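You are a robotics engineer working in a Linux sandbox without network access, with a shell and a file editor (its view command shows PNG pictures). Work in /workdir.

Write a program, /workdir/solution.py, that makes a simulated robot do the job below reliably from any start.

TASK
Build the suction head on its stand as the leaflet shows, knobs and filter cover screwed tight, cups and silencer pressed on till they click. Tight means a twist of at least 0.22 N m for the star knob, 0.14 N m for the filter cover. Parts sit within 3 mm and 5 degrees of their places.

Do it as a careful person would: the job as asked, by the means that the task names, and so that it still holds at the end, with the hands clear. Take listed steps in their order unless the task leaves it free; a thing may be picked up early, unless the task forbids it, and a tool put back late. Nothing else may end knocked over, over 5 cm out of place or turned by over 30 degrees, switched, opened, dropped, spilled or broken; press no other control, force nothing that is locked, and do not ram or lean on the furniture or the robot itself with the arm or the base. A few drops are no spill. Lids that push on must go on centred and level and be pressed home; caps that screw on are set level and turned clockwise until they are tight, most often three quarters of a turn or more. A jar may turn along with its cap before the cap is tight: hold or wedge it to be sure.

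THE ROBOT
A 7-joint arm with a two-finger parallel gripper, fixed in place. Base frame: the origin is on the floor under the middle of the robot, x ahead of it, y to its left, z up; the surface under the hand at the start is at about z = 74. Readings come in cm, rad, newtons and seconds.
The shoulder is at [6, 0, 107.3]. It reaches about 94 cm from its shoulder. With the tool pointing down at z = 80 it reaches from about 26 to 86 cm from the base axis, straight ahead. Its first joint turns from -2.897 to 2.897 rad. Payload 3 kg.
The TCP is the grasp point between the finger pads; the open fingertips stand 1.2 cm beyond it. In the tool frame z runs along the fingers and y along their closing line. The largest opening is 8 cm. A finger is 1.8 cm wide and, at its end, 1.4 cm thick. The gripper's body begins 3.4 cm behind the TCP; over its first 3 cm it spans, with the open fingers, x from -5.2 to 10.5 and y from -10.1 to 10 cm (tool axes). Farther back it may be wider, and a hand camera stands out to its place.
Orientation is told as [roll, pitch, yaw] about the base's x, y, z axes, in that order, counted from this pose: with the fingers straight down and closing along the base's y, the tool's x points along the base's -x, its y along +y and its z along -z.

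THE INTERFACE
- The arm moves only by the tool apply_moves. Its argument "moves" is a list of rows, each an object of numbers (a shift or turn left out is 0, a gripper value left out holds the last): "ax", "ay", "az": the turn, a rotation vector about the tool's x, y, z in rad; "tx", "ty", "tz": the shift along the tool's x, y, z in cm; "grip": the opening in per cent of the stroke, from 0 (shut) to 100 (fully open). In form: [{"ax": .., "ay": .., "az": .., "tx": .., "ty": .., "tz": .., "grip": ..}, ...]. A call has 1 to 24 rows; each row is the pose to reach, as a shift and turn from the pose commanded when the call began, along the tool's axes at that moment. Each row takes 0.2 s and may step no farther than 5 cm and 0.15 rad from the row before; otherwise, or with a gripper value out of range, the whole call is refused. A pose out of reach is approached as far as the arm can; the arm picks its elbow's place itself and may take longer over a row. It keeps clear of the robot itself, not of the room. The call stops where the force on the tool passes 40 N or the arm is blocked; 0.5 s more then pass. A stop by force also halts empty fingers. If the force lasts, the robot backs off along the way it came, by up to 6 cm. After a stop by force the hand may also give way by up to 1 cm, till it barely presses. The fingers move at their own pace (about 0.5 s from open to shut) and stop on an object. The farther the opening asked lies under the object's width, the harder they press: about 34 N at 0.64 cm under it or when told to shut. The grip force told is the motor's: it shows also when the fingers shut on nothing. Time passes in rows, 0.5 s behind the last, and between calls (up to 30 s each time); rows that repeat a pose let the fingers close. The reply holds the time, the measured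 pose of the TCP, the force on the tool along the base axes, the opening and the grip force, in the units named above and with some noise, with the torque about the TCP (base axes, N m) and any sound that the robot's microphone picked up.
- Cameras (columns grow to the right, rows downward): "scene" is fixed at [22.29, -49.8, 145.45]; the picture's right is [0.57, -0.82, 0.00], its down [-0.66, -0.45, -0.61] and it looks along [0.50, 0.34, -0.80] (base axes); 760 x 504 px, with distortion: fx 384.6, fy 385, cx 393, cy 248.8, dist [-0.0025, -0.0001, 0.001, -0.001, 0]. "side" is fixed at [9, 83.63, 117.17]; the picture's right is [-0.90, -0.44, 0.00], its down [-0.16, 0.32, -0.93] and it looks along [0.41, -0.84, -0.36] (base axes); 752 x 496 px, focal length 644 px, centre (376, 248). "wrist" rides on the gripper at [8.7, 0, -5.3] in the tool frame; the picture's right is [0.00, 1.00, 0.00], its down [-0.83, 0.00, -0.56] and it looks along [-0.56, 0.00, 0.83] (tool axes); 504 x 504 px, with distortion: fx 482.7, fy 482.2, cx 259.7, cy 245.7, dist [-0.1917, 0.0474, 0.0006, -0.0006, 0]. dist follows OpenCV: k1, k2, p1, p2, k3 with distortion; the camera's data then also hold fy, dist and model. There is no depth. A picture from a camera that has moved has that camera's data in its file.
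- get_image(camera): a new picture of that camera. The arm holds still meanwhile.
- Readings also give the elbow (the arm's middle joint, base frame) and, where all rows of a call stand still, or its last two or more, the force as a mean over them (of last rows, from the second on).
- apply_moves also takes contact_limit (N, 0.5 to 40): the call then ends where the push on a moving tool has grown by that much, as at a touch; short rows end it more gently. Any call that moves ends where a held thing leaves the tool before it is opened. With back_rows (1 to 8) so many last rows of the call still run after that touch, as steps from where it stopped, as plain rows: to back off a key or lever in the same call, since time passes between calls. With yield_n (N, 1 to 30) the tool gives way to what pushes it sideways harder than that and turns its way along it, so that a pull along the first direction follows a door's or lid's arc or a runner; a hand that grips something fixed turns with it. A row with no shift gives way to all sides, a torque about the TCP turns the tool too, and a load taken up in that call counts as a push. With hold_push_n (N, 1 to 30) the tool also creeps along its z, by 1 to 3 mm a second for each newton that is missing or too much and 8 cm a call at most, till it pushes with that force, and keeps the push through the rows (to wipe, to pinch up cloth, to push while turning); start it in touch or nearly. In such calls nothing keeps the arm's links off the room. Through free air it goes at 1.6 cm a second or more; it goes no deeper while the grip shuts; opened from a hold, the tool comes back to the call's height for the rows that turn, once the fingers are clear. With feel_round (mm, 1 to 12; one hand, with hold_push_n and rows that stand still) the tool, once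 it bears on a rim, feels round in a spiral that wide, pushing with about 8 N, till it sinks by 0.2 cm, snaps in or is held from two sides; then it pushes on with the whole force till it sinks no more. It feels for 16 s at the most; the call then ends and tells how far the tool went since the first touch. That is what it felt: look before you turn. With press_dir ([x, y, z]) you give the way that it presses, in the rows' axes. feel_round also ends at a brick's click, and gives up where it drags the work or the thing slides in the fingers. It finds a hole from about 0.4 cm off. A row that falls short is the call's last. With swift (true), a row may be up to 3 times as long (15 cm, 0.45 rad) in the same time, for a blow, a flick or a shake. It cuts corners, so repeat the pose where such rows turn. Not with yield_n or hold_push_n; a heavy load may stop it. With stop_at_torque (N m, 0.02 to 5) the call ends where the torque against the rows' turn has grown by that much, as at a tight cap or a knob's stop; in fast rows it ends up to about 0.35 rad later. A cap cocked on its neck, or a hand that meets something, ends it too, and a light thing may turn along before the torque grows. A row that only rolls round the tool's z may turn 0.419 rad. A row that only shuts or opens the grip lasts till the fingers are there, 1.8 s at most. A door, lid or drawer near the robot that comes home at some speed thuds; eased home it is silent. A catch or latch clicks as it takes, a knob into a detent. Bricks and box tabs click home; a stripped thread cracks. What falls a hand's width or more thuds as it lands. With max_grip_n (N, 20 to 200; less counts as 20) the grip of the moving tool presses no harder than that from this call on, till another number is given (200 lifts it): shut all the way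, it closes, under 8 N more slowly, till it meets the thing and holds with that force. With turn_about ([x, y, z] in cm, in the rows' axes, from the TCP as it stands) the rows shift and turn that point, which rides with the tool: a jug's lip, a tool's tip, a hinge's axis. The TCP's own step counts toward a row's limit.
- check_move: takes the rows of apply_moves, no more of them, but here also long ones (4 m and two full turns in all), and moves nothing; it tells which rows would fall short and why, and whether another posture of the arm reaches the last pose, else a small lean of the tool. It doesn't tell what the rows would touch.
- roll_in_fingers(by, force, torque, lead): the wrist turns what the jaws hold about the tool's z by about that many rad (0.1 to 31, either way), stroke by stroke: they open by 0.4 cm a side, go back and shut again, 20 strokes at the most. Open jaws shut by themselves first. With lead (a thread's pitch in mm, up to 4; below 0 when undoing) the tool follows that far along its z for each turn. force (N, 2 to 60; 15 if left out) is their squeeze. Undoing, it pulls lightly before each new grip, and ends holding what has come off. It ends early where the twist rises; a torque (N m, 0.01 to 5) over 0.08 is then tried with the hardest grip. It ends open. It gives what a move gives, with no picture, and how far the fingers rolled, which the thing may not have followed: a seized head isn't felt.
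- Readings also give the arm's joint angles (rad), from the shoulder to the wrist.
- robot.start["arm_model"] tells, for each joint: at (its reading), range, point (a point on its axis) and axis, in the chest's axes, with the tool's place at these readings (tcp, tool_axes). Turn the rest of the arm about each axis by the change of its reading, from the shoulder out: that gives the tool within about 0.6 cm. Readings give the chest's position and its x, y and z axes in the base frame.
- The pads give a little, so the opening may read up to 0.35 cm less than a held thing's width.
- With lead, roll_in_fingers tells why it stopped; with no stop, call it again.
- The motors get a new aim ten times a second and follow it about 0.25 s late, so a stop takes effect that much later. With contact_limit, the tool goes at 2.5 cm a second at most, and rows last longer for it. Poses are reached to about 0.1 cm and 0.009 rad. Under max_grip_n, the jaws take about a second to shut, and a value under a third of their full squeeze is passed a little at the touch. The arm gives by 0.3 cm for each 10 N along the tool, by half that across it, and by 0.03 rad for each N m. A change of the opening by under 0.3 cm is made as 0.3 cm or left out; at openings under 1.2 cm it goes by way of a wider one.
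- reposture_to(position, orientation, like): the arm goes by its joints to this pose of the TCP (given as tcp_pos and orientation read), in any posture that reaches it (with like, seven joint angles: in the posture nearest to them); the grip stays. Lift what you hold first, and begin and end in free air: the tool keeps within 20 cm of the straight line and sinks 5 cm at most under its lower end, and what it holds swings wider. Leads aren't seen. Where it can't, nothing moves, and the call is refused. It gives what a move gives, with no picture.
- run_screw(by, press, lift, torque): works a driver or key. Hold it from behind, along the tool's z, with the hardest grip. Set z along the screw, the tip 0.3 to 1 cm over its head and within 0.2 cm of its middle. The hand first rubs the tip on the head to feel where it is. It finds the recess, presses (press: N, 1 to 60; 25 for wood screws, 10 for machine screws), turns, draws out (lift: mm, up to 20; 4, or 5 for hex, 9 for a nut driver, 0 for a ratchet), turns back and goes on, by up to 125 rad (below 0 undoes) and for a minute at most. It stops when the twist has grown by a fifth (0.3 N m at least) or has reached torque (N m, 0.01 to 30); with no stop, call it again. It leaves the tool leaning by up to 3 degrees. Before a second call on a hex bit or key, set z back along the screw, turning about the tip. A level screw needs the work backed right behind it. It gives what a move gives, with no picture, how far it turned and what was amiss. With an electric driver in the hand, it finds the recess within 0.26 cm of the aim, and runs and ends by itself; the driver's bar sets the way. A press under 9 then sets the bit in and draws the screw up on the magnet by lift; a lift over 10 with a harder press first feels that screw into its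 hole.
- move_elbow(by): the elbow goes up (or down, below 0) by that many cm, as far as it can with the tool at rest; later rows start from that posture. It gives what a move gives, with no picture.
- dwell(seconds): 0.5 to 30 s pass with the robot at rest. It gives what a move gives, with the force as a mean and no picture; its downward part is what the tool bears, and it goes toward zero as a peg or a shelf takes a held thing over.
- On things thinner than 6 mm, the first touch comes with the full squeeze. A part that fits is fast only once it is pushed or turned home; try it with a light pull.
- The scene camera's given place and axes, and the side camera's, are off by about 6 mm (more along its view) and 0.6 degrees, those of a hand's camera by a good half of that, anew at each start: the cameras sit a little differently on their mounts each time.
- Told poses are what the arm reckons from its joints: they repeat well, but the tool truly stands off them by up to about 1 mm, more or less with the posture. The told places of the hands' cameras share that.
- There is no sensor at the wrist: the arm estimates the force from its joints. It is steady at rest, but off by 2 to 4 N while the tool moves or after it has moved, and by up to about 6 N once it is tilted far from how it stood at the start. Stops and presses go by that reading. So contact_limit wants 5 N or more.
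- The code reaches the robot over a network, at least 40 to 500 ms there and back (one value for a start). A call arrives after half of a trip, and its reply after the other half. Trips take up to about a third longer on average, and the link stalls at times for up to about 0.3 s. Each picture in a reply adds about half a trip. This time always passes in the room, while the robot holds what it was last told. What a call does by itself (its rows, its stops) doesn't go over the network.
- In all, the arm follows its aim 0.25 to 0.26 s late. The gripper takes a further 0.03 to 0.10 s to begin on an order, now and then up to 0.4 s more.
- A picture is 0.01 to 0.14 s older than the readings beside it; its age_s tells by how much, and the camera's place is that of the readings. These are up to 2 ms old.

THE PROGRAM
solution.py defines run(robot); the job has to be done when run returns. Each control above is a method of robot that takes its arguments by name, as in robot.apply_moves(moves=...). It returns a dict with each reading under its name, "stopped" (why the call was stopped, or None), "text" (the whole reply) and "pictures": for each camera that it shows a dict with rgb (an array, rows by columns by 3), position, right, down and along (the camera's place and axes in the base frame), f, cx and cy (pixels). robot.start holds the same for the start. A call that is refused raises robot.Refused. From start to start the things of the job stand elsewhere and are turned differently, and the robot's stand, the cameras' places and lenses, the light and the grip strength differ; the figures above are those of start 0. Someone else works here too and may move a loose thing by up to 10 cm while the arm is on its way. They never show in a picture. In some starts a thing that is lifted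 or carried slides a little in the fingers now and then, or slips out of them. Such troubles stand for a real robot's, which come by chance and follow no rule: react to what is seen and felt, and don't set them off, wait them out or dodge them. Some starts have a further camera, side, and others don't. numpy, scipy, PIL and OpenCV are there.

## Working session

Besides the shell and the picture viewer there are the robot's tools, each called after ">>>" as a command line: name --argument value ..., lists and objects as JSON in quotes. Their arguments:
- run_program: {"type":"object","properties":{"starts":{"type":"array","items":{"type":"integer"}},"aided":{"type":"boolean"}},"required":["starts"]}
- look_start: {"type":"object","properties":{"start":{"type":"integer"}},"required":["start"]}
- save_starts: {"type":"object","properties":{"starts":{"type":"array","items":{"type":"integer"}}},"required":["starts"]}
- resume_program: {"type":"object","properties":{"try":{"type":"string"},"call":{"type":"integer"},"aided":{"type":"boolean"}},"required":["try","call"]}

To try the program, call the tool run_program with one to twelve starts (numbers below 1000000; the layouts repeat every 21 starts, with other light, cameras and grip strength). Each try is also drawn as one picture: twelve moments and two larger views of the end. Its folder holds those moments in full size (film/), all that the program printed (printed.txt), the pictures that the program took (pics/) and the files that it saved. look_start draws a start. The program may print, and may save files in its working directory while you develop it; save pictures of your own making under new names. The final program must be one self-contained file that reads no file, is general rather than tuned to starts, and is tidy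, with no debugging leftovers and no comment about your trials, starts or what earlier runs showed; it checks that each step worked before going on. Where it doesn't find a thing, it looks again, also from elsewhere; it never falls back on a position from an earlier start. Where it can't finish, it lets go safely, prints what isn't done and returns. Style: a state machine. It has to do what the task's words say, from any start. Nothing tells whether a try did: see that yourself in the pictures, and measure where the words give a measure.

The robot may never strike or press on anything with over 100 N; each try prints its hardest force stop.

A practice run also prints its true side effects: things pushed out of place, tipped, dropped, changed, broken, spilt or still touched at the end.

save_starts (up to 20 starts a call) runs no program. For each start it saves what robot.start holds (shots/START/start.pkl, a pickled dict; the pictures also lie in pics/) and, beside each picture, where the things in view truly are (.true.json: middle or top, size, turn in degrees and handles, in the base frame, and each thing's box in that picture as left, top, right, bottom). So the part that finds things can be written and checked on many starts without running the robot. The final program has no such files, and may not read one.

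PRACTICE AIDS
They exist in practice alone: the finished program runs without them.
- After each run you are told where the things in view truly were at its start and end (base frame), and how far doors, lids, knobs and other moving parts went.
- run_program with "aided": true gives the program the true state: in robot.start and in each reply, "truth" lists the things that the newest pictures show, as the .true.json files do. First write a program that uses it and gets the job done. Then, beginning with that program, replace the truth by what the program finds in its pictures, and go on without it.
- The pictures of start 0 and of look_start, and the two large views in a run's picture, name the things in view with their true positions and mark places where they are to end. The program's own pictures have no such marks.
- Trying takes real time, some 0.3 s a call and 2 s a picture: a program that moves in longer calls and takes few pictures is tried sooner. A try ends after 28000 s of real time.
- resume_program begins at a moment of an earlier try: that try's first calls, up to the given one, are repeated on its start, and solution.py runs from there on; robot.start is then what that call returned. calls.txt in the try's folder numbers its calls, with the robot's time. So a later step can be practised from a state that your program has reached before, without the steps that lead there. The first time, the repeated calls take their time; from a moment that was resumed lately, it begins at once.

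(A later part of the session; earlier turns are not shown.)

```bash
cd /workdir; cat src/d_vision2.py src/e_arm.py
```

```text
# ---------------------------------------------------------------- recognising parts

def flat(offsets):
    return np.pad(offsets, ((0, 0), (0, 1)))


def evidence(part, views, shifts=np.zeros((1, 3)), blockers=()):
    """For the part at each of shifts: how well its edges show, and how much of its tint lies inside and outside it."""
    total, weights = np.zeros((3, len(shifts))), 0.0
    for view in views:
        points, tangents = part.edges(view.pose.p)
        few = slice(None, None, len(points) // 100 + 1)
        points, tangents, (inner, outer) = points[few], tangents[few], part.probes(view.pose.p)
        seen = view.shows(np.vstack([points, inner, outer]), blockers)
        on_edge, inside, outside = np.split(seen, [len(points), len(points) + len(inner)])
        if on_edge.mean() > 0.15 and inside.any() and outside.any():
            slide = (view.pixels(part.middle + shifts) - view.pixels(part.middle))[:, None]
            uv, normals = view.outline(points[on_edge], tangents[on_edge])
            tint, weight = view.photo.tint(part.kind.tint), on_edge.mean() ** 2
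            total += weight * np.array([view.agreement(uv + slide, normals).mean(1),
                                        sample(tint, view.pixels(inner[inside]) + slide).mean(1),
                                        sample(tint, view.pixels(outer[outside]) + slide).mean(1)])
            weights += weight
    return total / (weights + 0.05 * len(views) + 0.01)


def likeness(part, views, shifts=np.zeros((1, 3)), blockers=()):
    """How much the views look like the part at each of shifts, from 0 to 1; right under the hand nothing looks pale."""
    edges, inside, outside = evidence(part, views, shifts, blockers)
    shaded = part.kind.tint == "pale" and all(np.linalg.norm(view.pose.p - part.middle) < 20.0 for view in views)
    weight = 0.0 if shaded else 0.6 if part.kind.tint in COLOURS and part.kind is not COVER else 0.3
    return np.maximum(edges, 0) ** (1 - weight) * np.maximum(inside - 0.6 * outside, 0) ** weight


def slid(part, views, shifts, blockers=()):
    """The part at the best of shifts: (likeness, part)."""
    scores = likeness(part, views, shifts, blockers)
    return scores.max(), part.shifted(shifts[scores.argmax()])


def polished(part, views, blockers=(), propped=False):
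    """A loose part fitted to the views, at its present tilt and height unless it is propped up: (likeness, part)."""
    spread = [0.3, 0.3, 0.15, 0.15, 0.15] if propped else [0.3, 0.3, 0.01, 1e-4, 1e-4]
    fitted = fit(part, views, spread + [1e-4 if part.standing and part.shape.round else 0.15], (4, 3, 3, 2), blockers)
    score, rough = (likeness(option, views, blockers=blockers)[0] for option in (fitted, part))
    return (score, fitted) if score > rough - 0.06 else (rough, part)


def relocated(part, views, reach, blockers=()):
    """A loose part found again within reach of where it was: (likeness, part)."""
    _, part = slid(part, views, flat(lattice(reach, 0.1)), blockers)
    propped = min(abs(np.degrees(part.tilt) - tilt) for tilt in part.kind.tilts) > 8
    return polished(part, views, blockers, propped)


def right_way_round(part, views):
    """The part, or the same turned end for end if its two ends have like outlines and the views show that."""
    return max(part, part.flipped(), key=lambda end: outline_score(end, views)) if part.kind is SILENCER else part


def pinch(held):
    """The point of a held part that lies between the pads."""
    return min((held.pose([post, 0.0, held.kind.hold]) for post in held.kind.posts), key=np.linalg.norm)


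def in_hand(held, tool, view):
    """A held part, given in the tool frame, after any slide or swivel that the view shows: (likeness, part).

    Its rounded corners make it look a little higher than it is, so only a clear difference counts."""
    expected, long = held.placed(tool), held.kind is ARM
    frame = Pose(turn_z(yaw_and_lean(tool.R)[0]), tool(pinch(held)))
    rises, best = np.arange(-1.6, 0.3, 0.05), (-np.inf, None)
    for pitch, yaw in itertools.product(np.arange(-12, 13) * 0.03, np.arange(-5, 6) * 0.035) if long else [(0.0, 0.0)]:
        swivel = turn(pitch * frame.R[:, 1]) @ turn(yaw * expected.pose.axis)
        option = expected.at(expected.pose.turned_about(frame.p, swivel))
        edges, inside, outside = evidence(option, [view], np.outer(rises, UP))
        colour = (inside - outside) * (held.kind.tint in COLOURS)
        merits = edges + 0.5 * colour - 0.1 * np.abs(rises - 0.1) - 0.5 * abs(pitch)
        best = max(best, (merits.max(), option.shifted(rises[merits.argmax()] * UP)), key=first)
    spread = [0.08 if long else 0.01, 0.04, 0.2, 1e-4, 0.01 if long else 1e-4, 0.05 if held.kind.period else 1e-4]
    part = fit(best[1], [view], spread, (5, 5, 3, 2), frame=frame)
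    score = max(likeness(part, [view])[0], evidence(part, [view])[0, 0])
    rise = (part.pose(held.pose.inv(pinch(held))) - frame.p)[2]
    return score, part.shifted(-UP * (rise if rise > -0.2 else 0.1)).placed(tool.inv)


def resting(kind, R, spot, level):
    """A part turned by R, with its middle over spot and its lowest point at that level."""
    middle = R @ kind.shape.middle
    return Part(kind, Pose(R, [spot[0] - middle[0], spot[1] - middle[1], level - (kind.shape.corners @ R[2]).min()]))


def attitudes(kind, tilt):
    """The turns of a kind of part that rests at that tilt."""
    if tilt % 180 == 0:
        yaws = np.arange(0, kind.period + 0.01, min(0.18, 0.7 / kind.shape.radius))
    else:
        period = np.pi if kind.two_way and tilt == 90 else 2 * np.pi
        yaws = np.arange(0, period, min(np.pi / 10, 0.8 / kind.shape.radius))
    return [turn_z(yaw) @ turn([np.radians(tilt), 0.0, 0.0]) for yaw in yaws]


def outline_score(thing, views):
    """How much of a thing's edges the views bear out."""
    total = 0.0
    for view in views:
        points, tangents = thing.edges(view.pose.p)
        seen = view.shows(points)
        total += (view.agreement(*view.outline(points[seen], tangents[seen])) - 0.3).sum()
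    return total


def best_views(views, point, count):
    """The views that show the surroundings of a point best."""
    around = point + flat(lattice(1.6, 0.8))
    merits = np.array([view.shows(around).mean() ** 2 / np.linalg.norm(view.pose.p - point) for view in views])
    return [views[i] for i in np.argsort(-merits)[:count] if merits[i] > 0]


def match(kind, views, spot, level, off_board):
    """The part of a kind that the views show best near a spot, which is so far off a board: (likeness, part)."""
    shifts, nudges = flat(lattice(1.3, 0.22)), flat(lattice(0.25, 0.08))
    levels = [level + rise for rise, near in ((0.0, off_board > -1.5), (BOARD_TOP, off_board < 1.7)) if near]
    best = (-1.0, None)
    for tilt in kind.tilts + kind.propped * bool(-1.5 < off_board < max(1.7, 0.8 * kind.shape.radius)):
        propped = tilt in kind.propped
        tried = [slid(resting(kind, R, spot, level), views, shifts)
                 for R in attitudes(kind, tilt) for level in (levels[:1] if propped else levels)]
        for _, part in sorted(tried, key=first, reverse=True)[:2]:
            score, part = polished(slid(part, views, nudges)[1], views, propped=propped)
            best = max(best, (score - 0.02 * bool(tilt) - 0.03 * propped, part), key=first)
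        if best[0] > 0.85:
            break
    return best[0], right_way_round(best[1], views)


def overlap(a, b):
    return min(a.distance(b.middle), b.distance(a.middle), np.linalg.norm(a.middle - b.middle) - 0.9) < 0.3


# ---------------------------------------------------------------- the bench

class Plan:
    """A grid on the table's plane, in the stand's axes."""

    CELL = 0.4

    def __init__(self, frame):
        self.frame = frame
        x, y = np.meshgrid(np.arange(-32, 50, self.CELL), np.arange(-70, 70, self.CELL), indexing="ij")
        self.points = frame(np.stack([x, y, 0 * x], -1))
        self.corner = np.array([x[0, 0], y[0, 0]])

    def index(self, points):
        """Column and row of the points' cells."""
        return ((self.frame.inv(points)[..., :2] - self.corner) / self.CELL)[..., ::-1]

    def cells(self, points):
        """The same as rows and columns to index with."""
        return tuple(np.clip(self.index(points)[..., ::-1], 0, np.array(self.points.shape[:2]) - 1).astype(int).T)

    def peak(self, cells):
        return self.points.reshape(-1, 3)[cells.argmax()]

    def mean(self, views, images, height):
        """The mean of the views' images at each cell, lifted to that height; 0 where nothing is seen."""
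        total, count = 0.0, 1e-6
        for view, image in zip(views, images):
            uv = view.pixels(self.points + height * UP)
            seen = sample(view.open, uv, cv2.INTER_NEAREST)
            total, count = total + seen * sample(image.astype(np.float32), uv), count + seen
        return (total / count).astype(np.float32)

    def disc(self, radius):
        size = 2 * int(radius / self.CELL + 0.5) + 1
        return cv2.getStructuringElement(cv2.MORPH_ELLIPSE, (size, size))

    def search(self, cells, yaws, pattern, allowed=1):
        """Where a pattern, given as weights over x and y, answers best to the cells: (score, pose)."""
        offsets = np.moveaxis(np.mgrid[-62:63, -62:63], 0, -1) * self.CELL
        best = (-np.inf, None)
        for yaw in yaws:
            kernel = pattern(*np.moveaxis(offsets @ turn_z(yaw)[:2, :2], -1, 0))
            scores = cv2.filter2D(cells, -1, kernel, borderType=cv2.BORDER_CONSTANT) * allowed
            best = max(best, (scores.max(), Pose(self.frame.R @ turn_z(yaw), self.peak(scores))), key=first)
        return best


def share(mask):
    return mask / mask.sum()


def find_table(plan, views):
    """The cells of the table's top: from the stand outward, up to the first row or column that is hardly bare."""
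    bare = plan.mean(views, [view.photo.bare() for view in views], 0.0)
    column, row = plan.index(plan.frame.p).astype(int)

    def span(profile, middle):
        ends = np.concatenate([[0], np.flatnonzero(profile < 0.15), [len(profile)]])
        return slice(ends[ends < middle - 30].max() + 1, ends[ends > middle + 30].min())

    rows = span(bare[:, column - 130:column + 130].mean(1), row)
    table = np.zeros(bare.shape, np.uint8)
    table[rows, span(bare[rows].mean(0), column)] = 1
    return table


def find_leaflet(plan, views, table):
    """The leaflet, found by its foot: a long edge with plain table before it and print behind it."""
    def pattern(x, y):
        wide = np.abs(y) < LEAFLET.solids[0].half[1]
        edge, behind, before = np.abs(x) < 0.3, (x > 1) & (x < 12), (x < -0.8) & (x > -3)
        return share(wide & edge) + share(wide & behind) - 2 * share(wide & before)

    busy = plan.mean(views, [view.photo.busy() for view in views], 0.0)
    _, foot = plan.search(busy, np.arange(-0.6, 0.6, 0.015), pattern, cv2.erode(table, plan.disc(6.0), borderValue=0))
    leaflet = fit(Thing(LEAFLET, foot @ Pose(LEAFLET_LEAN)), views, [1, 1, 0.02, 1e-4, 1e-4, 0.03], (12, 6, 3))
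    return max((leaflet.shifted(aside * leaflet.pose.R[:, 1]) for aside in np.arange(-8, 8, 0.15)),
               key=lambda option: outline_score(option, views))


def find_tray(shape, plan, views, dark, allowed):
    """The tray of that shape, where the plan is darker than round about; or None."""
    def pattern(x, y):
        outside = np.maximum(np.abs(x) - shape.solids[0].half[0], np.abs(y) - shape.solids[0].half[1])
        return share((outside < 0) & (outside > -2.5)) - share((outside > 0.2) & (outside < 1.8))

    score, pose = plan.search(dark, np.arange(0, np.pi, 0.05), pattern, allowed)
    if score < 0.2:
        return None
    near = best_views(views, pose.p, 5)
    board = fit(Thing(Shape(shape.solids[0]), pose), near, [1, 1, 0.01, 1e-4, 1e-4, 0.1], (10, 5, 3, 2))
    trays = [Thing(shape, board.pose @ Pose(turn_z(yaw))) for yaw in (0.0, np.pi)]
    return max(trays, key=lambda tray: outline_score(tray, near))


def carve(plan, views, known):
    """Per cell, the height above which some view looked through to the bare table or to a known thing."""
    clear = [view.photo.bare() | cv2.dilate(view.cover(known), np.ones((11, 11))) for view in views]
    ground = plan.mean(views, clear, 0.0) > 0.55
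    heights = np.full(ground.shape, TALLEST, np.float32)
    for view, image in zip(views, clear):
        seen = sample(image & view.open, view.pixels(plan.points), cv2.INTER_NEAREST) & ground
        rise, (column, row) = view.pose.p[2] - plan.frame.p[2], plan.index(view.pose.p)
        for height in np.arange(0.0, min(TALLEST, rise - 3.0), 1.0):
            s = 1 - height / rise
            shrink = np.array([[s, 0, (1 - s) * column], [0, s, (1 - s) * row]])
            free = cv2.warpAffine(seen * 255, shrink, seen.shape[::-1]) > 250
            heights[free] = np.minimum(heights[free], height)
    return heights


class Bench:
    """What is known of the table and of everything on it."""

    def __init__(self, stand, views, seats):
        self.stand, self.seats = stand, seats
        self.level = stand.pose.p[2]
        self.plan = Plan(stand.pose)
        self.table = find_table(self.plan, views)
        self.leaflet = find_leaflet(self.plan, views, self.table)
        self.trays, self.loose, self.doubts, self.clutter = [], [], [], np.zeros((0, 3))

    @property
    def boards(self):
        return [self.stand] + self.trays

    @property
    def fitted(self):
        return [seat.part for seat in self.seats if seat.part]

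    def carrier(self, seat):
        if seat.carrier is None:
            return self.stand
        return seat.carrier.part or self.seated(seat.carrier, seat.carrier.home)

    def seated(self, seat, height):
        """A seat's part with its foot at that height."""
        return Part(seat.kind, self.carrier(seat).pose @ Pose(p=[seat.x, seat.y, height]))

    def lacks(self, kind):
        """Whether there are fewer loose parts of a kind than empty seats for them."""
        empty = sum(seat.kind is kind and not seat.part for seat in self.seats)
        return sum(part.kind is kind for part in self.loose) < empty

    def finished_head(self):
        return [seat.part or self.seated(seat, seat.home) for seat in self.seats]

    def room(self, parts=None):
        """The room with these loose parts in it, or with all."""
        things = [*self.boards, self.leaflet, *self.fitted, *(self.loose if parts is None else parts)]
        cloud = np.vstack([self.clutter] + [thing.skin() for thing in things])
        on_boards = np.min([board.off_board(cloud) for board in self.boards], axis=0) < 0.01
        cloud = cloud[~on_boards | (cloud[:, 2] > self.level + BOARD_TOP + 0.1)]
        return Room(self.level, self.boards, np.vstack([cloud] + [board.board_rim() for board in self.boards]))

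    def study(self, views):
        """Finds the trays, the parts that are still to be fitted, and whatever else stands on the table."""
        views = [view.without([self.leaflet]) for view in views]
        around = [view.without([Thing(Shape(*STAND.solids[1:]), self.stand.pose)] + self.fitted) for view in views]
        self.trays, self.loose, self.doubts = [], [], []
        self.find_trays(around)
        self.find_parts((ARM, CUP), around, np.zeros(self.table.shape))
        _, labels, stats, _ = cv2.connectedComponentsWithStats((self.clutter_heights(views) > 0).astype(np.uint8))
        bulky = (labels > 0) & (stats[labels, 4] * Plan.CELL ** 2 > 35.0)
        self.find_parts((SILENCER, EJECTOR, COLLAR, COVER, KNOB, FILTER, SPRING), around,
                        cv2.dilate(bulky.astype(np.uint8), self.plan.disc(0.8)))
        solid = self.clutter_heights(views)[::2, ::2, None] >= np.arange(1.0, TALLEST, 0.8)
        row, column, layer = np.nonzero(solid & ~ndimage.binary_erosion(solid))
        self.clutter = self.plan.points[2 * row, 2 * column] + np.outer(1.0 + 0.8 * layer, UP)

    def find_trays(self, views):
        dark = self.plan.mean(views, [-np.log(np.clip(view.photo.hsv()[2], 0.4, 1.5)) for view in views], BOARD_TOP)
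        allowed = cv2.erode(self.table, self.plan.disc(5.0))
        for shape in TRAYS:
            allowed[self.boards[-1].off_board(self.plan.points) < 4.0] = 0
            self.trays += filter(None, [find_tray(shape, self.plan, views, dark, allowed)])

    def find_parts(self, kinds, views, doubtful):
        """Adds the missing parts of these kinds to the loose ones; doubtful are the cells that bulky things take up."""
        wanted = [seat.kind for seat in self.seats if not seat.part]
        unexplained, sure, found = [1 - view.traced(self.boards) for view in views], self.loose, []
        for kind in filter(wanted.count, kinds):
            unexplained = [mask & (1 - cv2.dilate(view.cover(sure), np.ones((7, 7))))
                           for view, mask in zip(views, unexplained)]
            scored = self.candidates(kind, wanted.count(kind), views, unexplained, doubtful)
            sure = [part for score, part in scored[:wanted.count(kind)] if score > 0.65]
            found += scored
        for score, part in sorted(found, key=first, reverse=True):
            if part.kind in wanted and not any(overlap(part, other) for other in self.loose):
                if score > LEAST_LIKENESS:
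                    wanted.remove(part.kind)
                    self.loose.append(part)
                if score > 0.2 and (score < 0.62 or part.tilt > 0.1):
                    self.doubts.append(part.middle)

    def candidates(self, kind, count, views, unexplained, doubtful):
        """Scored parts of a kind, the best first, wherever its tint shows in the views."""
        plan, disc = self.plan, self.plan.disc(min(kind.shape.radius, 2.0) - 0.3)
        images = [view.photo.tint(kind.tint) * mask * (1.0 if kind.tint in COLOURS else view.photo.busy())
                  for view, mask in zip(views, unexplained)]
        clues = plan.mean(views, images, 1.0 + 0.3 * kind.shape.middle[2]) * cv2.erode(self.table, plan.disc(0.8))
        clues = cv2.GaussianBlur(cv2.filter2D(clues * (1 - 0.85 * doubtful), -1, share(disc)), (0, 0), 1.0)
        found, good_clues, faintest = [], [], 0.02
        while len(found) < count + 10 and clues.max() > faintest:
            clue, spot, doubt = clues.max(), plan.peak(clues), doubtful.flat[clues.argmax()]
            if kind is ARM:
                labels = cv2.connectedComponents((clues > 0.7 * clue).astype(np.uint8))[1]
                patch = labels == labels.flat[clues.argmax()]
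                spot = plan.points[patch].mean(0)
                clues[cv2.dilate(patch.astype(np.uint8), plan.disc(1.2)) > 0] = 0
            clues[np.linalg.norm(plan.points - spot, axis=2) < 1.8] = 0
            off_board = min(board.off_board(spot) for board in self.boards)
            score, part = match(kind, best_views(views, spot + UP, 4), spot, self.level, off_board)
            found.append((score - 0.15 * doubt, part))
            if found[-1][0] > 0.55 and not any(overlap(part, other) for _, other in found[:-1]):
                good_clues.append(clue)
                faintest = 0.5 * clue if len(good_clues) == count else faintest
                clues[part.distance(plan.points + UP) < 1.0] = 0
        return sorted(found, key=first, reverse=True)

    def clutter_heights(self, views):
        """Per cell, the height of whatever stands on the table and is not known otherwise."""
        plan = self.plan
        heights = carve(plan, views, self.boards + self.fitted + self.loose) * cv2.erode(self.table, plan.disc(2.0))
        x, y, z = np.moveaxis(self.leaflet.pose.inv(plan.points), -1, 0)
        heights[(np.abs(y) < LEAFLET.solids[0].half[1] + 0.5) & (x > -1.0) & (z < 8.5)] = 0
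        for thing in [self.stand] + self.loose:
            heights[thing.distance(plan.points + UP) < 1.5] = 0
        return cv2.morphologyEx(heights, cv2.MORPH_OPEN, plan.disc(0.8))

    def space(self, part):
        """Per cell, how far the table is bare all round, once the head is built and leaving out one part."""
        plan, free = self.plan, cv2.erode(self.table, self.plan.disc(max(3.0, 0.5 * part.shape.radius)), borderValue=0)
        cloud = self.room([other for other in self.loose if other is not part] + self.finished_head()).cloud
        free[plan.cells(cloud)] = 0
        for board in self.boards:
            free[board.off_board(plan.points) < 0] = 0
        return cv2.distanceTransform(free, cv2.DIST_L2, 5) * plan.CELL

    def parking_spots(self, part, shun=None):
        """Places on the bare table where there is room to set a part down and take it again, the best first."""
        plan, space = self.plan, self.space(part)
        reach = np.linalg.norm(plan.points[..., :2], axis=2)
        way = np.linalg.norm(plan.points - part.middle, axis=2)
        merit = np.minimum(space, 9.0) - 0.05 * way - 0.3 * np.maximum(np.abs(reach - 55) - 10, 0)
        merit[(space < min(part.shape.radius, 3.5) + 1.5) | (reach > 76)] = -np.inf
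        if shun is not None:
            merit[np.linalg.norm(plan.points - shun, axis=2) < 16.0 + part.shape.radius] = -np.inf
        spots = []
        while len(spots) < 12 and np.isfinite(merit.max()):
            spots.append(plan.peak(merit))
            merit[np.linalg.norm(plan.points - spots[-1], axis=2) < 5.0] = -np.inf
        return spots
# ---------------------------------------------------------------- moving the arm

class Setback(Exception):
    """A step did not go as planned; the job goes on from a fresh look."""


def between(start, end, step=4.5, swing=0.14):
    """Poses on the straight way from start (left out) to end, so many cm and rad apart at most."""
    rotvec = rotvec_of(end.R @ start.R.T)
    count = int(max(np.linalg.norm(end.p - start.p) / step, np.linalg.norm(rotvec) / swing)) + 1
    return [start.nudged(np.append(end.p - start.p, rotvec) * (i + 1) / count) for i in range(count)]


def gap(a, b):
    """How far two poses lie apart, with 0.1 rad counted as 1 cm."""
    return np.linalg.norm(a.p - b.p) + 10 * np.linalg.norm(rotvec_of(a.R @ b.R.T))


class Arm:
    """The robot's controls in terms of poses, with the latest readings."""

    ROWS = 24

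    def __init__(self, robot):
        self.robot, self.heard = robot, ""
        self.take(robot.start)
        self.aim = self.pose

    def take(self, reply):
        self.pose = Pose(Rotation.from_euler("xyz", reply["orientation"]).as_matrix() @ TOOL_DOWN, reply["tcp_pos"])
        self.joints = np.array(reply["joint angles"])
        self.width = reply["width"]
        self.moment = np.array(reply["moment"])
        self.stopped = reply["stopped"]
        self.heard += " ".join(line for line in reply["text"].splitlines() if line.startswith("heard"))

    def rows(self, poses):
        steps = [self.aim.inv @ pose for pose in poses]
        return [dict(zip(("tx", "ty", "tz", "ax", "ay", "az"), map(float, [*step.p, *rotvec_of(step.R)])))
                for step in steps]

    def follow(self, poses, opening=None, **options):
        """Passes through the poses; tells whether it got to the last without a stop."""
        for start in range(0, len(poses), self.ROWS):
            batch = poses[start:start + self.ROWS]
            rows = self.rows(batch)
            if opening is not None:
                rows = [dict(row, grip=float(np.clip(100 * opening / FULL_OPENING, 0, 100))) for row in rows]
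            self.take(self.robot.apply_moves(moves=rows, **options))
            strayed = gap(self.pose, batch[-1]) > 1.5
            if self.stopped or strayed:
                self.aim = self.pose
                return False
            self.aim = batch[-1]
            if "hold_push_n" in options:
                self.aim = self.aim.shifted((self.pose.p - self.aim.p) * UP)
        return True

    def line(self, pose, step=4.5, opening=None, **options):
        return self.follow(between(self.aim, pose, step), opening, **options)

    def shift(self, shift, step=4.5, **options):
        return self.line(self.aim.shifted(shift), step, **options)

    def roll(self, tool, start, end, step=0.35, **options):
        """Turns about the axis of a tool pose, from one angle to another."""
        angles = np.linspace(start, end, int(abs(end - start) / step) + 2)
        return self.follow([tool @ Pose(turn_z(angle)) for angle in angles], **options)

    def reposture(self, pose, joints):
        orientation = Rotation.from_matrix(pose.R @ TOOL_DOWN).as_euler("xyz").tolist()
        self.take(self.robot.reposture_to(position=pose.p.tolist(), orientation=orientation, like=joints.tolist()))
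        self.aim = self.pose

    def grip(self, opening):
        self.follow([self.aim], opening)

    def creep(self, goal, way, stages, limit, point=np.zeros(3), slow=0.15):
        """Feels its way to goal, through stages that lie so many cm from it along way; tells whether it met nothing.

        At each stage it makes up for how far a point that rides with the tool has strayed from its line."""
        bias = np.zeros(3)
        for distance in stages:
            stage = goal.shifted(distance * way)
            step = 0.5 if distance > 1.5 + stages[-2] else slow
            if not self.line(stage.shifted(bias), step, contact_limit=limit):
                return False
            error = stage(point) - self.pose(point)
            bias += error - way * (error @ way)
        return True
```

```bash
cd /workdir; cat src/f_plan.py
```

```text
# ---------------------------------------------------------------- keeping clear

STANDOFF = 7.5
HOVER = 3.0
PICK_LEANS = (0.0, 0.15, -0.15, 0.3, -0.3, -0.42, -0.48, -0.53, 0.45, 0.6, 0.75, 0.85, 0.92)
TOUCH_LEANS = PICK_LEANS + (0.97, 1.04, 1.12, 1.2)
MOST_FITTING_LEAN = 0.35
MOST_SKEW = 0.8                 # rad off square at which closing pads still swing a slender part into line
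SLENDER = (SPRING, EJECTOR, FILTER, SILENCER)


@functools.lru_cache(200)
def hand_rims(opening):
    """Points along the hand's edges, in the tool frame."""
    return np.vstack([points for box in fingers(opening).solids for points in (box.corners, box.lines[0])]
                     + [points for box in HAND_BODY.solids for points in (box.corners, box.lines[0][::3])])


class Room:
    """What is in the hand's way: the table, the boards on it, and a cloud of points on everything else."""

    FAR = 3.0

    def __init__(self, level, boards=(), cloud=np.zeros((0, 3))):
        self.level, self.boards, self.cloud = level, boards, cloud

    def near(self, point, radius=32.0):
        near = np.hypot(self.cloud[:, 0] - point[0], self.cloud[:, 1] - point[1]) < radius
        return Room(self.level, [board for board in self.boards if board.off_board(point) < radius], self.cloud[near])

    def headroom(self, points):
        """How far the lowest of points lies above the table or a board."""
        heights = points[:, 2] - self.level
        low = heights < heights.min() + BOARD_TOP
        for board in self.boards:
            over = board.off_board(points[low]) < 0.2
            if over.any():
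                heights = np.append(heights, points[low][over, 2].min() - self.level - BOARD_TOP)
        return heights.min()

    def gap_to(self, part):
        return part.shape.nearest(part.pose.inv(self.cloud), self.FAR)

    def clearance(self, pose, opening, load=None):
        """The least gap in cm between the room and the hand, with its load (a part in the tool frame)."""
        opening = round(opening, 1)
        least = min(self.FAR, self.headroom(pose(hand_rims(opening))) + 0.3)
        local = pose.inv(self.cloud)
        for shape in (fingers(opening), HAND_BODY):
            least = min(least, shape.nearest(local, least))
        if load:
            lowest = self.headroom((pose @ load.pose)(load.shape.corners))
            least = min(least, 0.4 + min(lowest, load.shape.nearest(load.pose.inv(local), least)))
        return least

    def arm_clearance(self, points, axes):
        """The same for the wrist and forearm, from the joints' points and axes."""
        elbow, wrist, last = points[3], points[5], points[6]
        balls = [wrist, last, wrist + 7.0 * axes[5], wrist - 7.0 * axes[5], *np.linspace(elbow, wrist, 5)[:-1]]
        high = self.cloud[self.cloud[:, 2] > min(ball[2] for ball in balls) - 10.0]
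        return min(np.linalg.norm(high - ball, axis=1).min(initial=ball[2] - self.level) for ball in balls) - 6.5


def centred(held):
    """A part in the tool frame after the pads have closed on it."""
    contact = pinch(held)
    pose = held.pose.turned_about(contact, turn_onto(held.pose.axis, held.pose.axis * [1, 0, 1]))
    return held.at(pose.shifted([0.0, -contact[1], 0.0]))


@dataclass
class Grip:
    """A way to take a part; the hand comes and goes at slant to its own axis."""

    part: Part
    tool: Pose
    opening: float
    slant: float = 0.0

    def held(self):
        return centred(self.part.placed(self.tool.inv))

    @property
    def out(self):
        return self.tool.R @ [np.sin(self.slant), 0.0, -np.cos(self.slant)]

    @property
    def standoff(self):
        return self.tool.shifted(STANDOFF * self.out)

    @property
    def way(self):
        poses = [self.tool.shifted(distance * self.out + 0.15 * UP) for distance in (2.0, 4.5, STANDOFF)]
        closing = [(self.tool, opening, None) for opening in (self.opening, self.part.kind.width)]
        return closing + [(pose, self.opening, self.held) for pose in poses]

    def depths(self):
        """For each mm of the part's band, how far it lies inside the rim of the pads; the deepest first."""
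        held, kind = self.held, self.part.kind
        x, _, z = (pinch(held) + np.outer(np.arange(*kind.band, 0.1) + 0.05 - kind.hold, held.pose.axis)).T
        return np.sort(np.min([0.75 - np.abs(x), z + 0.7, FINGERTIP - 0.1 - z], axis=0))[::-1]

    @property
    def bite(self):
        """Above 0 if the pads bear on enough of the part."""
        return self.depths[4]

    @property
    def play(self):
        """How far the open hand stays from the part itself."""
        own = self.tool.inv(np.vstack([self.part.skin() - distance * self.out for distance in (0.0, 1.0, 2.0)]))
        return min(HAND_BODY.distance(own).min(), fingers(self.opening).distance(own).min())


def lean_on(held):
    """The tool's lean when the held part is upright."""
    return np.arctan2(held.pose.axis[0], -held.pose.axis[2])


def loose_opening(kind):
    return kind.width + 0.8


def styled_grip(part, post, room, side, yaw, roll, lean, along, across, margin, slant):
    """A grip with the hand clear of the table: (cost, grip).

    side and yaw count from the part's axis and roll is about it; along and across shift the TCP;
    margin is the play of each finger."""
    kind, axis = part.kind, part.pose.axis
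    yaw += side + bearing(axis)
    R = turn(roll * (heading(yaw) if part.standing else axis)) @ tool_axes(yaw, lean)
    skew, foot, opening = abs(axis @ R[:, 1]), part.pose([post, 0.0, 0.0]), round(kind.width + 2 * margin, 1)
    tool = Pose(R, foot + (kind.hold + along) * axis + across * np.cross(R[:, 1], axis))
    tool = tool.shifted(UP * max(0.0, 0.15 - room.headroom(tool(hand_rims(opening)))))
    nearest = foot + axis * (axis @ (tool.p - foot))
    grip = Grip(part, tool.shifted(R[:, 1] * (R[:, 1] @ (nearest - tool.p))), opening, slant)
    shallow = max(0.0, 1.0 - 0.1 * (grip.depths > 0).sum())
    return 0.8 * abs(along) + abs(across + slant) + 2.0 * (shallow + abs(0.7 - margin) + abs(R[2, 1]) + skew), grip


def handles(part):
    """The part with each end that may count as its top, and each place at which it can be taken."""
    ends = [end for end in (part, part.flipped()) if end.pose.axis[2] > -0.99] if part.kind.two_way else [part]
    return list(itertools.product(ends, part.kind.posts))


def plain_grips(part, room):
    """The usual ways to close the pads on a part: (cost, grip)."""
    if part.standing:
        turns, alongs = [(side, 0.0) for side in np.arange(24) * np.pi / 12], (0.0, 0.3)
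    else:
        turns, alongs = itertools.product((0.0, np.pi), (0.0, 0.25, -0.25)), (0.0, 0.3, 0.6, -0.5)
    styles = itertools.product(turns, handles(part), PICK_LEANS, alongs, (0.7, 0.4))
    return [styled_grip(end, post, room, side, 0.0, roll, lean, along, 0.0, margin, 0.0)
            for (side, roll), (end, post), lean, along, margin in styles]


@dataclass
class Drag(Grip):
    """A way to set the shut fingertips on top of a part and to drag it along the table by pull."""

    pull: np.ndarray = None

    @property
    def way(self):
        load, poses = self.part.placed(self.tool.inv), [self.tool.shifted(step / 5 * self.pull) for step in range(6)]
        off = [(pose.shifted(distance * self.out), 0.0, None)
               for distance in (2.0, 4.5, STANDOFF) for pose in (poses[-1], poses[0])]
        return [(self.tool, 0.0, None)] + [(pose, 0.0, load) for pose in poses[1:]] + off


def touches(part, room, across):
    """Tool poses with the shut fingertips' lowest edge on a part's top, across it if asked: (cost, pose, lean)."""
    skin, along, found = part.skin(), heading(bearing(part.pose.axis)), []
    ridge = skin[skin[:, 2] > skin[:, 2].max() - 0.08]
    spare = max(0.5 * np.ptp(ridge @ along) - 0.4, 0.0)
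    for yaw, lean, shift in itertools.product(np.arange(48) * np.pi / 24, TOUCH_LEANS, {0.0, spare, -spare}):
        R, spot = tool_axes(yaw, lean), ridge.mean(0) + shift * (heading(yaw) if part.standing else along)
        tool = Pose(R, spot + 0.1 * UP - R @ [-0.9 * np.sign(lean), 0.0, FINGERTIP])
        clearance = 0.0 if across and abs(heading(yaw) @ along) < 0.35 else room.clearance(tool, 0.0)
        if clearance > 0.05:
            found.append((abs(lean) + abs(shift) + 6.0 * max(0.0, 0.5 - clearance), tool, lean))
    return found


def settled(part, tilt, level):
    """A part after it has come to rest at that tilt."""
    axis = np.cos(np.radians(tilt)) * UP + np.sin(np.radians(tilt)) * heading(bearing(part.pose.axis))
    return resting(part.kind, turn_onto(part.pose.axis, axis) @ part.pose.R, part.middle, level)


def rest(held, tilt):
    """The best lean of the tool for setting the held part down at that tilt: (cost, lean), or None."""
    return resting_lean(held.kind, round(lean_on(held), 2), *held.pose.p[[0, 2]].round(2), tilt)


@functools.lru_cache(4000)
def resting_lean(kind, upright, x, z, tilt):
    """A part may be let go a little off its tilt; one that is to lie on its side may even be a little head down."""
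    held = Part(kind, Pose(tool_axes(0.0, upright).T, [x, 0.0, z]))
    sole = kind.shape.corners[kind.shape.corners[:, 2] < 0.01, 1].max()
    under = 0.4 * np.arctan2(sole, kind.shape.middle[2]) if tilt == 0 else 0.4
    over = max(under, np.radians(108 - tilt)) if tilt else under
    offs = np.concatenate([np.arange(0.0, over, 0.03), -np.arange(0.03, under, 0.03)])
    for off, way in itertools.product(sorted(offs, key=abs), (1, -1)):
        lean = upright + way * (np.radians(tilt) + off)
        if abs(lean) < 1.2:
            tool = setting_down(held, tool_axes(0.0, lean), np.zeros(3))
            if tool(hand_rims(FULL_OPENING))[:, 2].min() > 0.1:
                return 1.5 * abs(off) / under, lean
    return None


def setting_down(held, R, spot):
    """The tool pose with axes R at which the held part touches the table at spot."""
    return resting(held.kind, R @ held.pose.R, spot, spot[2]).pose @ held.pose.inv


class Planner:
    """Finds tool poses and ways that the arm reaches and that keep clear of a room."""

    def __init__(self, arm):
        self.arm = arm
        self.kinematics = Kinematics(arm.robot.start)
        self.random = np.random.default_rng(0)
        self.whim = 0.0         # how much chance may add to an option's cost, so that a failure is not repeated

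    def postures(self, poses, seed=None):
        """Joint angles for the poses, and how much room each leaves to the joints' ends (below 0: hardly in reach).

        A pose that is only reached with the forearm twisted round counts as just below 0."""
        R, p = np.array([pose.R for pose in poses]), np.array([pose.p for pose in poses])
        q, ease = self.eased(R, p, self.kinematics.easy_posture(R, p) if seed is None else np.array(seed))
        for twist in (2.2, -2.2) if seed is None else ():
            hard = np.flatnonzero((ease < -0.03) & (np.linalg.norm(p[:, :2], axis=1) < 65.0))
            if len(hard):
                other, spare = self.eased(R[hard], p[hard], self.kinematics.easy_posture(R[hard], p[hard], twist))
                q[hard[spare > 0.1]], ease[hard[spare > 0.1]] = other[spare > 0.1], -0.02
        return q, ease

    def eased(self, R, p, seed):
        q, reached = self.kinematics.solve(R, p, seed)
        ease = np.minimum(q - self.kinematics.low, self.kinematics.high - q)
        ease[:, 3] += np.where(q[:, 3] < 1.5, -0.35, 0.05)
        hand = np.stack([p + R @ point for point in ([0, 0, 0], [11, 0, -6], [0, 10, -7], [0, -10, -7])], 1)
        off_trunk = np.linalg.norm((hand - self.kinematics.shoulder)[..., :2], axis=2).min(1) > 16.0
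        return q, np.where(reached & off_trunk, ease.min(1) - 0.15, -1.0)

    def arm_clearance(self, room, q):
        _, _, points, axes = self.kinematics.forward(q[None])
        return room.arm_clearance(points[0], axes[0])

    def awkwardness(self, tool):
        """How far the camera is turned from facing away from the robot, in rad."""
        return abs(wrap(bearing(tool.R[:, 1]) - np.pi / 2 - bearing(tool.p - self.kinematics.shoulder)))

    def workable(self, room, options, slack=0.0):
        """Of options (cost, way, answer), the answers whose way is clear and in reach, the good ones first.

        A way is a list of (tool pose, opening, load) that begins at the tightest place; slack cuts the margins."""
        options = [(cost + self.whim * self.random.random(), way, answer) for cost, way, answer in options]
        options.sort(key=first)
        for start in range(0, len(options), 60):
            batch, passed = options[start:start + 60], []
            q, ease = self.postures([way[i][0] for _, way, _ in batch for i in (0, -1)])
            for (cost, way, answer), joints, spare in zip(batch, q[::2], ease.reshape(-1, 2).min(1)):
                least = Room.FAR if spare > -0.4 * slack else 0.0
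                for step in way:
                    least = min(least, room.clearance(*step)) if least > 0.3 - slack else least
                if least > 0.3 - slack:
                    passed.append((cost + 1.5 * max(0.0, 1.2 - least) + 2.0 * max(0.0, 0.3 - spare), joints, answer))
            passed.sort(key=first)
            yield from (answer for _, joints, answer in passed if self.arm_clearance(room, joints) > 0.5)

    def fittest(self, room, maker, styles, known):
        """The best of these grip styles and the known ones, with the least flaws first: (flaws, style, grip)."""
        tried = [maker(*style) for style in styles]
        _, ease = self.postures([pose for _, grip in tried for pose in (grip.tool, grip.standoff)])
        worst, scored = known[-1][0] if known else np.inf, []
        for style, (cost, grip), spare in zip(styles, tried, ease.reshape(-1, 2).min(1)):
            lacks = np.maximum([0.3 - 7.0 * spare, 0.5 - 10.0 * grip.bite, 2.0 - 10.0 * grip.out[2]], 0.0)
            flaws = 0.05 * cost + lacks @ lacks
            for step in grip.way:
                flaws += max(0.0, 1.0 - 2.3 * room.clearance(*step)) ** 2 if flaws < worst else 0.0
            flaws += max(0.0, 2.0 - 7.0 * grip.play) ** 2 if flaws < worst else 0.0
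            scored.append((flaws, style, grip))
        return sorted(known + scored, key=first)[:40]

    def cramped_grips(self, part, room):
        """Grips on a part that is hard to get at, bred by differential evolution from each side: (cost, grip)."""
        yaw = np.pi / 4 if part.standing else MOST_SKEW * (part.kind in SLENDER)
        roll = 0.2 * (part.kind is not ARM) if part.standing else 0.35
        low, high = np.array([[-yaw, -roll, -0.75, -2.4, -0.9, 0.25, -1.2], [yaw, roll, 1.05, 1.0, 0.9, 1.5, 1.2]])
        near, broods = room.near(part.middle, 15.0), []
        sides = np.arange(0, 2 * np.pi, np.pi / 2 if part.standing else np.pi)
        for (end, post), side in itertools.product(handles(part)[:len(part.kind.posts)], sides):
            maker = functools.partial(styled_grip, end, post, near, side)
            broods.append((self.fittest(room, maker, self.random.uniform(low, high, (400, 7)), []), maker))
        for keep in [8] * 12 + [2] * 12 + [1] * 50:
            broods = sorted(broods, key=lambda brood: brood[0][0][0])[:keep]
            for best, maker in broods:
                a, b, c = self.random.choice([style for _, style, _ in best], (3, 80))
                styles = self.random.normal(a + self.random.uniform(0.4, 1.2, (80, 1)) * (b - c), 0.004 * (high - low))
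                best[:] = self.fittest(room, maker, np.clip(styles, low, high), best)
        return [(10.0 * flaws, grip) for flaws, _, grip in broods[0][0]]

    def picks(self, room, part, price=lambda held: 0.0, cramped=False):
        """The workable grips on a part; price(held) adds to their cost, or rules them out with None."""
        options, room, slack = [], room.near(part.middle, 40.0), 0.25 * cramped
        grips = self.cramped_grips(part, room) if cramped else plain_grips(part, room.near(part.middle, 15.0))
        for cost, grip in grips:
            extra = price(grip.held) if grip.bite > -0.3 * slack else None
            if extra is not None:
                options.append((cost + extra + 0.15 * self.awkwardness(grip.tool), grip.way, grip))
        return (grip for grip in self.workable(room, options, slack) if grip.play > 0.15)

    def fitting(self, room, held, target, rise):
        """A tool pose that holds a part at target and can come down to it from rise, or None."""
        options = []
        for yaw in np.arange(0, 2 * np.pi, np.pi if held.kind is ARM else np.pi / 12):
            tool = target @ Pose(turn_z(yaw)) @ held.pose.inv
            way = [(tool.shifted(height * UP), loose_opening(held.kind), None) for height in (0.0, rise)]
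            options.append((0.3 * self.awkwardness(tool), way, tool))
        return next(self.workable(room, options), None)

    def parkings(self, room, held, tilt, spots):
        """The tool poses that set a part down at that tilt on one of spots."""
        options, found = [], rest(held, tilt)
        for (rank, spot), yaw in itertools.product(enumerate(spots if found else ()), np.arange(12) * np.pi / 6):
            tool, opening = setting_down(held, tool_axes(yaw, found[1]), spot), loose_opening(held.kind)
            way = [(tool, opening, None), (tool.shifted(2.0 * UP), opening, held), (tool.back(STANDOFF), opening, None)]
            part = held.placed(tool)
            askew = angle_between(part.pose.axis, spot * [1, 1, 0]) if tilt % 180 else 0.0
            if room.gap_to(part) > 1.5:
                options.append((0.3 * rank + 0.6 * self.awkwardness(tool) + askew, way, tool))
        return self.workable(room, options)

    def viewpoint(self, room, target, distance, yaw, lean, lowest=0.0):
        """A tool pose near that yaw and lean from which the camera looks at target, or None."""
        turns = sorted(itertools.product(np.arange(-12, 12) * np.pi / 12, np.arange(-0.3, 0.91, 0.15)),
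                       key=lambda way: 0.4 * abs(way[0]) + abs(way[1] - lean))
        poses = []
        for swing, tip in turns:
            R = tool_axes(yaw + swing, tip)
            p = target - R @ (LENS + distance * SIGHT_LINE)
            poses.append(Pose(R, p - R @ SIGHT_LINE * min(0.0, p[2] - lowest) / (R @ SIGHT_LINE)[2]))
        for some in (poses[:20], poses[20:]):
            for pose, q, ease in zip(some, *self.postures(some)):
                if ease > 0.1 and min(room.clearance(pose, FULL_OPENING), self.arm_clearance(room, q)) > 2.0:
                    return pose
        return None

    def raised(self, pose, height):
        """A pose lifted to that height, and moved out or in if the wrist is near the shoulder or far from it."""
        rise, out = max(0.0, height - pose.p[2]), (pose.back(21.0).p - self.kinematics.shoulder) * [1, 1, 0]
        wanting = np.clip(np.linalg.norm(out), 30.0, 58.0) - np.linalg.norm(out)
        return pose.shifted(rise * UP + unit(out) * np.clip(wanting, -0.5 * rise, 0.4 * rise))

    def route(self, room, goal, opening, load=None):
        """Poses that lead to goal: up, across by the joints, and down, as low as is clear; or None."""
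        start, q_goal = self.arm.aim, self.postures([goal])[0]
        for margin, height in itertools.product((2.5, 1.0, 0.2), room.level + np.array([0, 10, 15, 20, 25, 32, 40])):
            up, over = self.raised(start, height), self.raised(goal, height)
            (q_up,), (ease_up,) = self.postures([up], [self.arm.joints])
            (q_over,), (ease_over,) = self.postures([over], q_goal)
            if up.p[2] > start.p[2] and ease_up < -0.5 or ease_over < -0.5:
                continue
            q = q_up + np.outer(np.linspace(0, 1, 120), q_over - q_up)
            R, p, _, _ = self.kinematics.forward(q)
            across, q_across = [up], []
            for i in range(1, len(q) - 1):
                if len(between(across[-1], Pose(R[i + 1], p[i + 1]))) > 1:
                    across.append(Pose(R[i], p[i]))
                    q_across.append(q[i])
            way = []
            for pose in [up, *across, over, goal]:
                way += between(way[-1] if way else start, pose)
            needs = [min(margin, 0.4 * min(gap(pose, start), gap(pose, goal)) - 0.3) for pose in way]
            if (all(need < 0 or room.clearance(pose, opening, load) > need for pose, need in zip(way, needs))
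                    and all(self.arm_clearance(room, q) > 0.5 for q in q_across)):
                return way
        return None


@dataclass
class Move:
    """A part to be dragged, or taken with a grip and brought to a seat or set down at a tilt, with the tool at down."""

    part: Part
    grip: Grip
    seat: Seat = None
    tilt: float = 0.0
    down: Pose = None


def price_of_fitting(held):
    """What it costs to fit a part that is held like this, or None if that won't do."""
    lean, bar = lean_on(held), abs(bearing(held.pose.p))
    if abs(lean) <= MOST_FITTING_LEAN and (held.kind is not ARM or bar < 1.05):
        return 3.0 * abs(lean) + bar * (held.kind is ARM)
    return None


def price_of_resting(tilt, held):
    """The same for setting it down at that tilt."""
    found = rest(held, tilt)
    return found and found[0] + 0.5 * abs(lean_on(held)) * (tilt == 0)


class Strategy:
    """Chooses the next move."""

    def __init__(self, planner, bench):
        self.planner, self.bench = planner, bench

    def room_without(self, part):
        return self.bench.room([other for other in self.bench.loose if other is not part])

    def to_seat(self, part, seat):
        """The move that brings a part straight to its seat, or None."""
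        room, target = self.room_without(part), self.bench.seated(seat, seat.rest).pose
        for grip in itertools.islice(self.planner.picks(room, part, price_of_fitting), 20):
            if self.planner.fitting(room, grip.held, target, seat.entry - seat.rest + HOVER):
                return Move(part, grip, seat)
        return None

    def parking(self, room, held, tilt, spots):
        """A tool pose that sets a part down so that it can be set upright from there, or None."""
        upright = functools.partial(price_of_resting, 0)
        for tool in itertools.islice(self.planner.parkings(room, held, tilt, spots), 20):
            if tilt in (0, 180) or any(self.planner.picks(room, settled(held.placed(tool), tilt, room.level), upright)):
                return tool
        return None

    def to_table(self, part, cramped=False, shun=None):
        """The move that sets a part down in the open, as near to upright as can be, or None."""
        room, spots = self.room_without(part), self.bench.parking_spots(part, shun)
        tilts = [tilt for tilt in part.kind.tilts if tilt < np.degrees(part.tilt) + 35]
        for tilt in tilts[-1:] if cramped else tilts:
            grips = self.planner.picks(room, part, functools.partial(price_of_resting, tilt), cramped)
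            for grip in itertools.islice(grips, 3):
                down = self.parking(room, grip.held, tilt, spots)
                if down:
                    return Move(part, grip, tilt=tilt, down=down)
        return None

    def drags(self, room, part, anyhow=False):
        """The workable ways to drag a part toward the open; unless anyhow, only those that don't roll or topple it."""
        if np.ptp(part.skin()[:, 2]) > 2.3 and not anyhow:
            return iter(())
        lengthwise, space, cells = not (part.standing or anyhow), self.bench.space(part), self.bench.plan.cells
        angles = np.add.outer((0.0, np.pi), (0.0, 0.5, -0.5)).ravel() if lengthwise else np.arange(12) * np.pi / 6
        pulls = [length * heading(bearing(part.pose.axis) + angle) for angle in angles for length in (5.0, 8.0)]
        gains = space[cells(part.middle + pulls)] - space[cells(part.middle)]
        options = []
        for cost, tool, lean in touches(part, room.near(part.middle, 15.0), lengthwise):
            for i, steep in itertools.product(np.flatnonzero(gains > 0.5), (0.5, 0.0)):
                drag = Drag(part, tool, 0.0, steep * lean, pulls[i])
                options.append((cost - 0.5 * gains[i] - steep + 0.15 * self.planner.awkwardness(tool), drag.way, drag))
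        return self.planner.workable(room.near(part.middle, 40.0), options, 0.25)

    def dragging(self, part, anyhow=False):
        return next((Move(part, drag) for drag in self.drags(self.room_without(part), part, anyhow)), None)

    def making_room(self, part, grips):
        """The move that takes a neighbour out of the way of one of these grips on a part, or None."""
        others = {other: Room(0.0, (), other.skin()) for other in self.bench.loose if other is not part}
        crowds = [[other for other, room in others.items() if min(room.clearance(*step) for step in grip.way) < 0.35]
                  for grip in itertools.islice(grips, 30)]
        for other in dict.fromkeys(itertools.chain(*sorted(crowds, key=len))):
            move = self.to_table(other, False, part.middle) or self.to_table(other, True, part.middle)
            if move:
                return move
        return None

    def freeing(self, parts):
        """The surest move that helps to bring one of the parts into the open, or None."""
        bare = self.bench.room([])
        plans = (self.to_table,
                 lambda part: self.making_room(part, self.planner.picks(bare, part)),
                 self.dragging,
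                 lambda part: self.making_room(part, self.drags(bare, part)),
                 lambda part: self.to_table(part, True),
                 lambda part: self.making_room(part, self.planner.picks(bare, part, cramped=True)),
                 lambda part: self.dragging(part, True))
        return next(filter(None, (plan(part) for plan in plans for part in parts)), None)

    def rescue(self):
        """The move that fetches a part which the finished head would shut in, or None."""
        room = self.bench.room(self.bench.finished_head())
        return self.freeing([part for part in self.bench.loose if part.kind is not ARM
                             and self.bench.stand.off_board(part.middle) < 20.0
                             and not any(self.planner.picks(room, part))])

    def toward(self, seat):
        """The next move toward filling a seat, or None."""
        parts = sorted((part for part in self.bench.loose if part.kind is seat.kind),
                       key=lambda part: self.bench.stand.off_board(part.middle))
        return next(filter(None, (self.to_seat(part, seat) for part in parts)), None) or self.freeing(parts)
```

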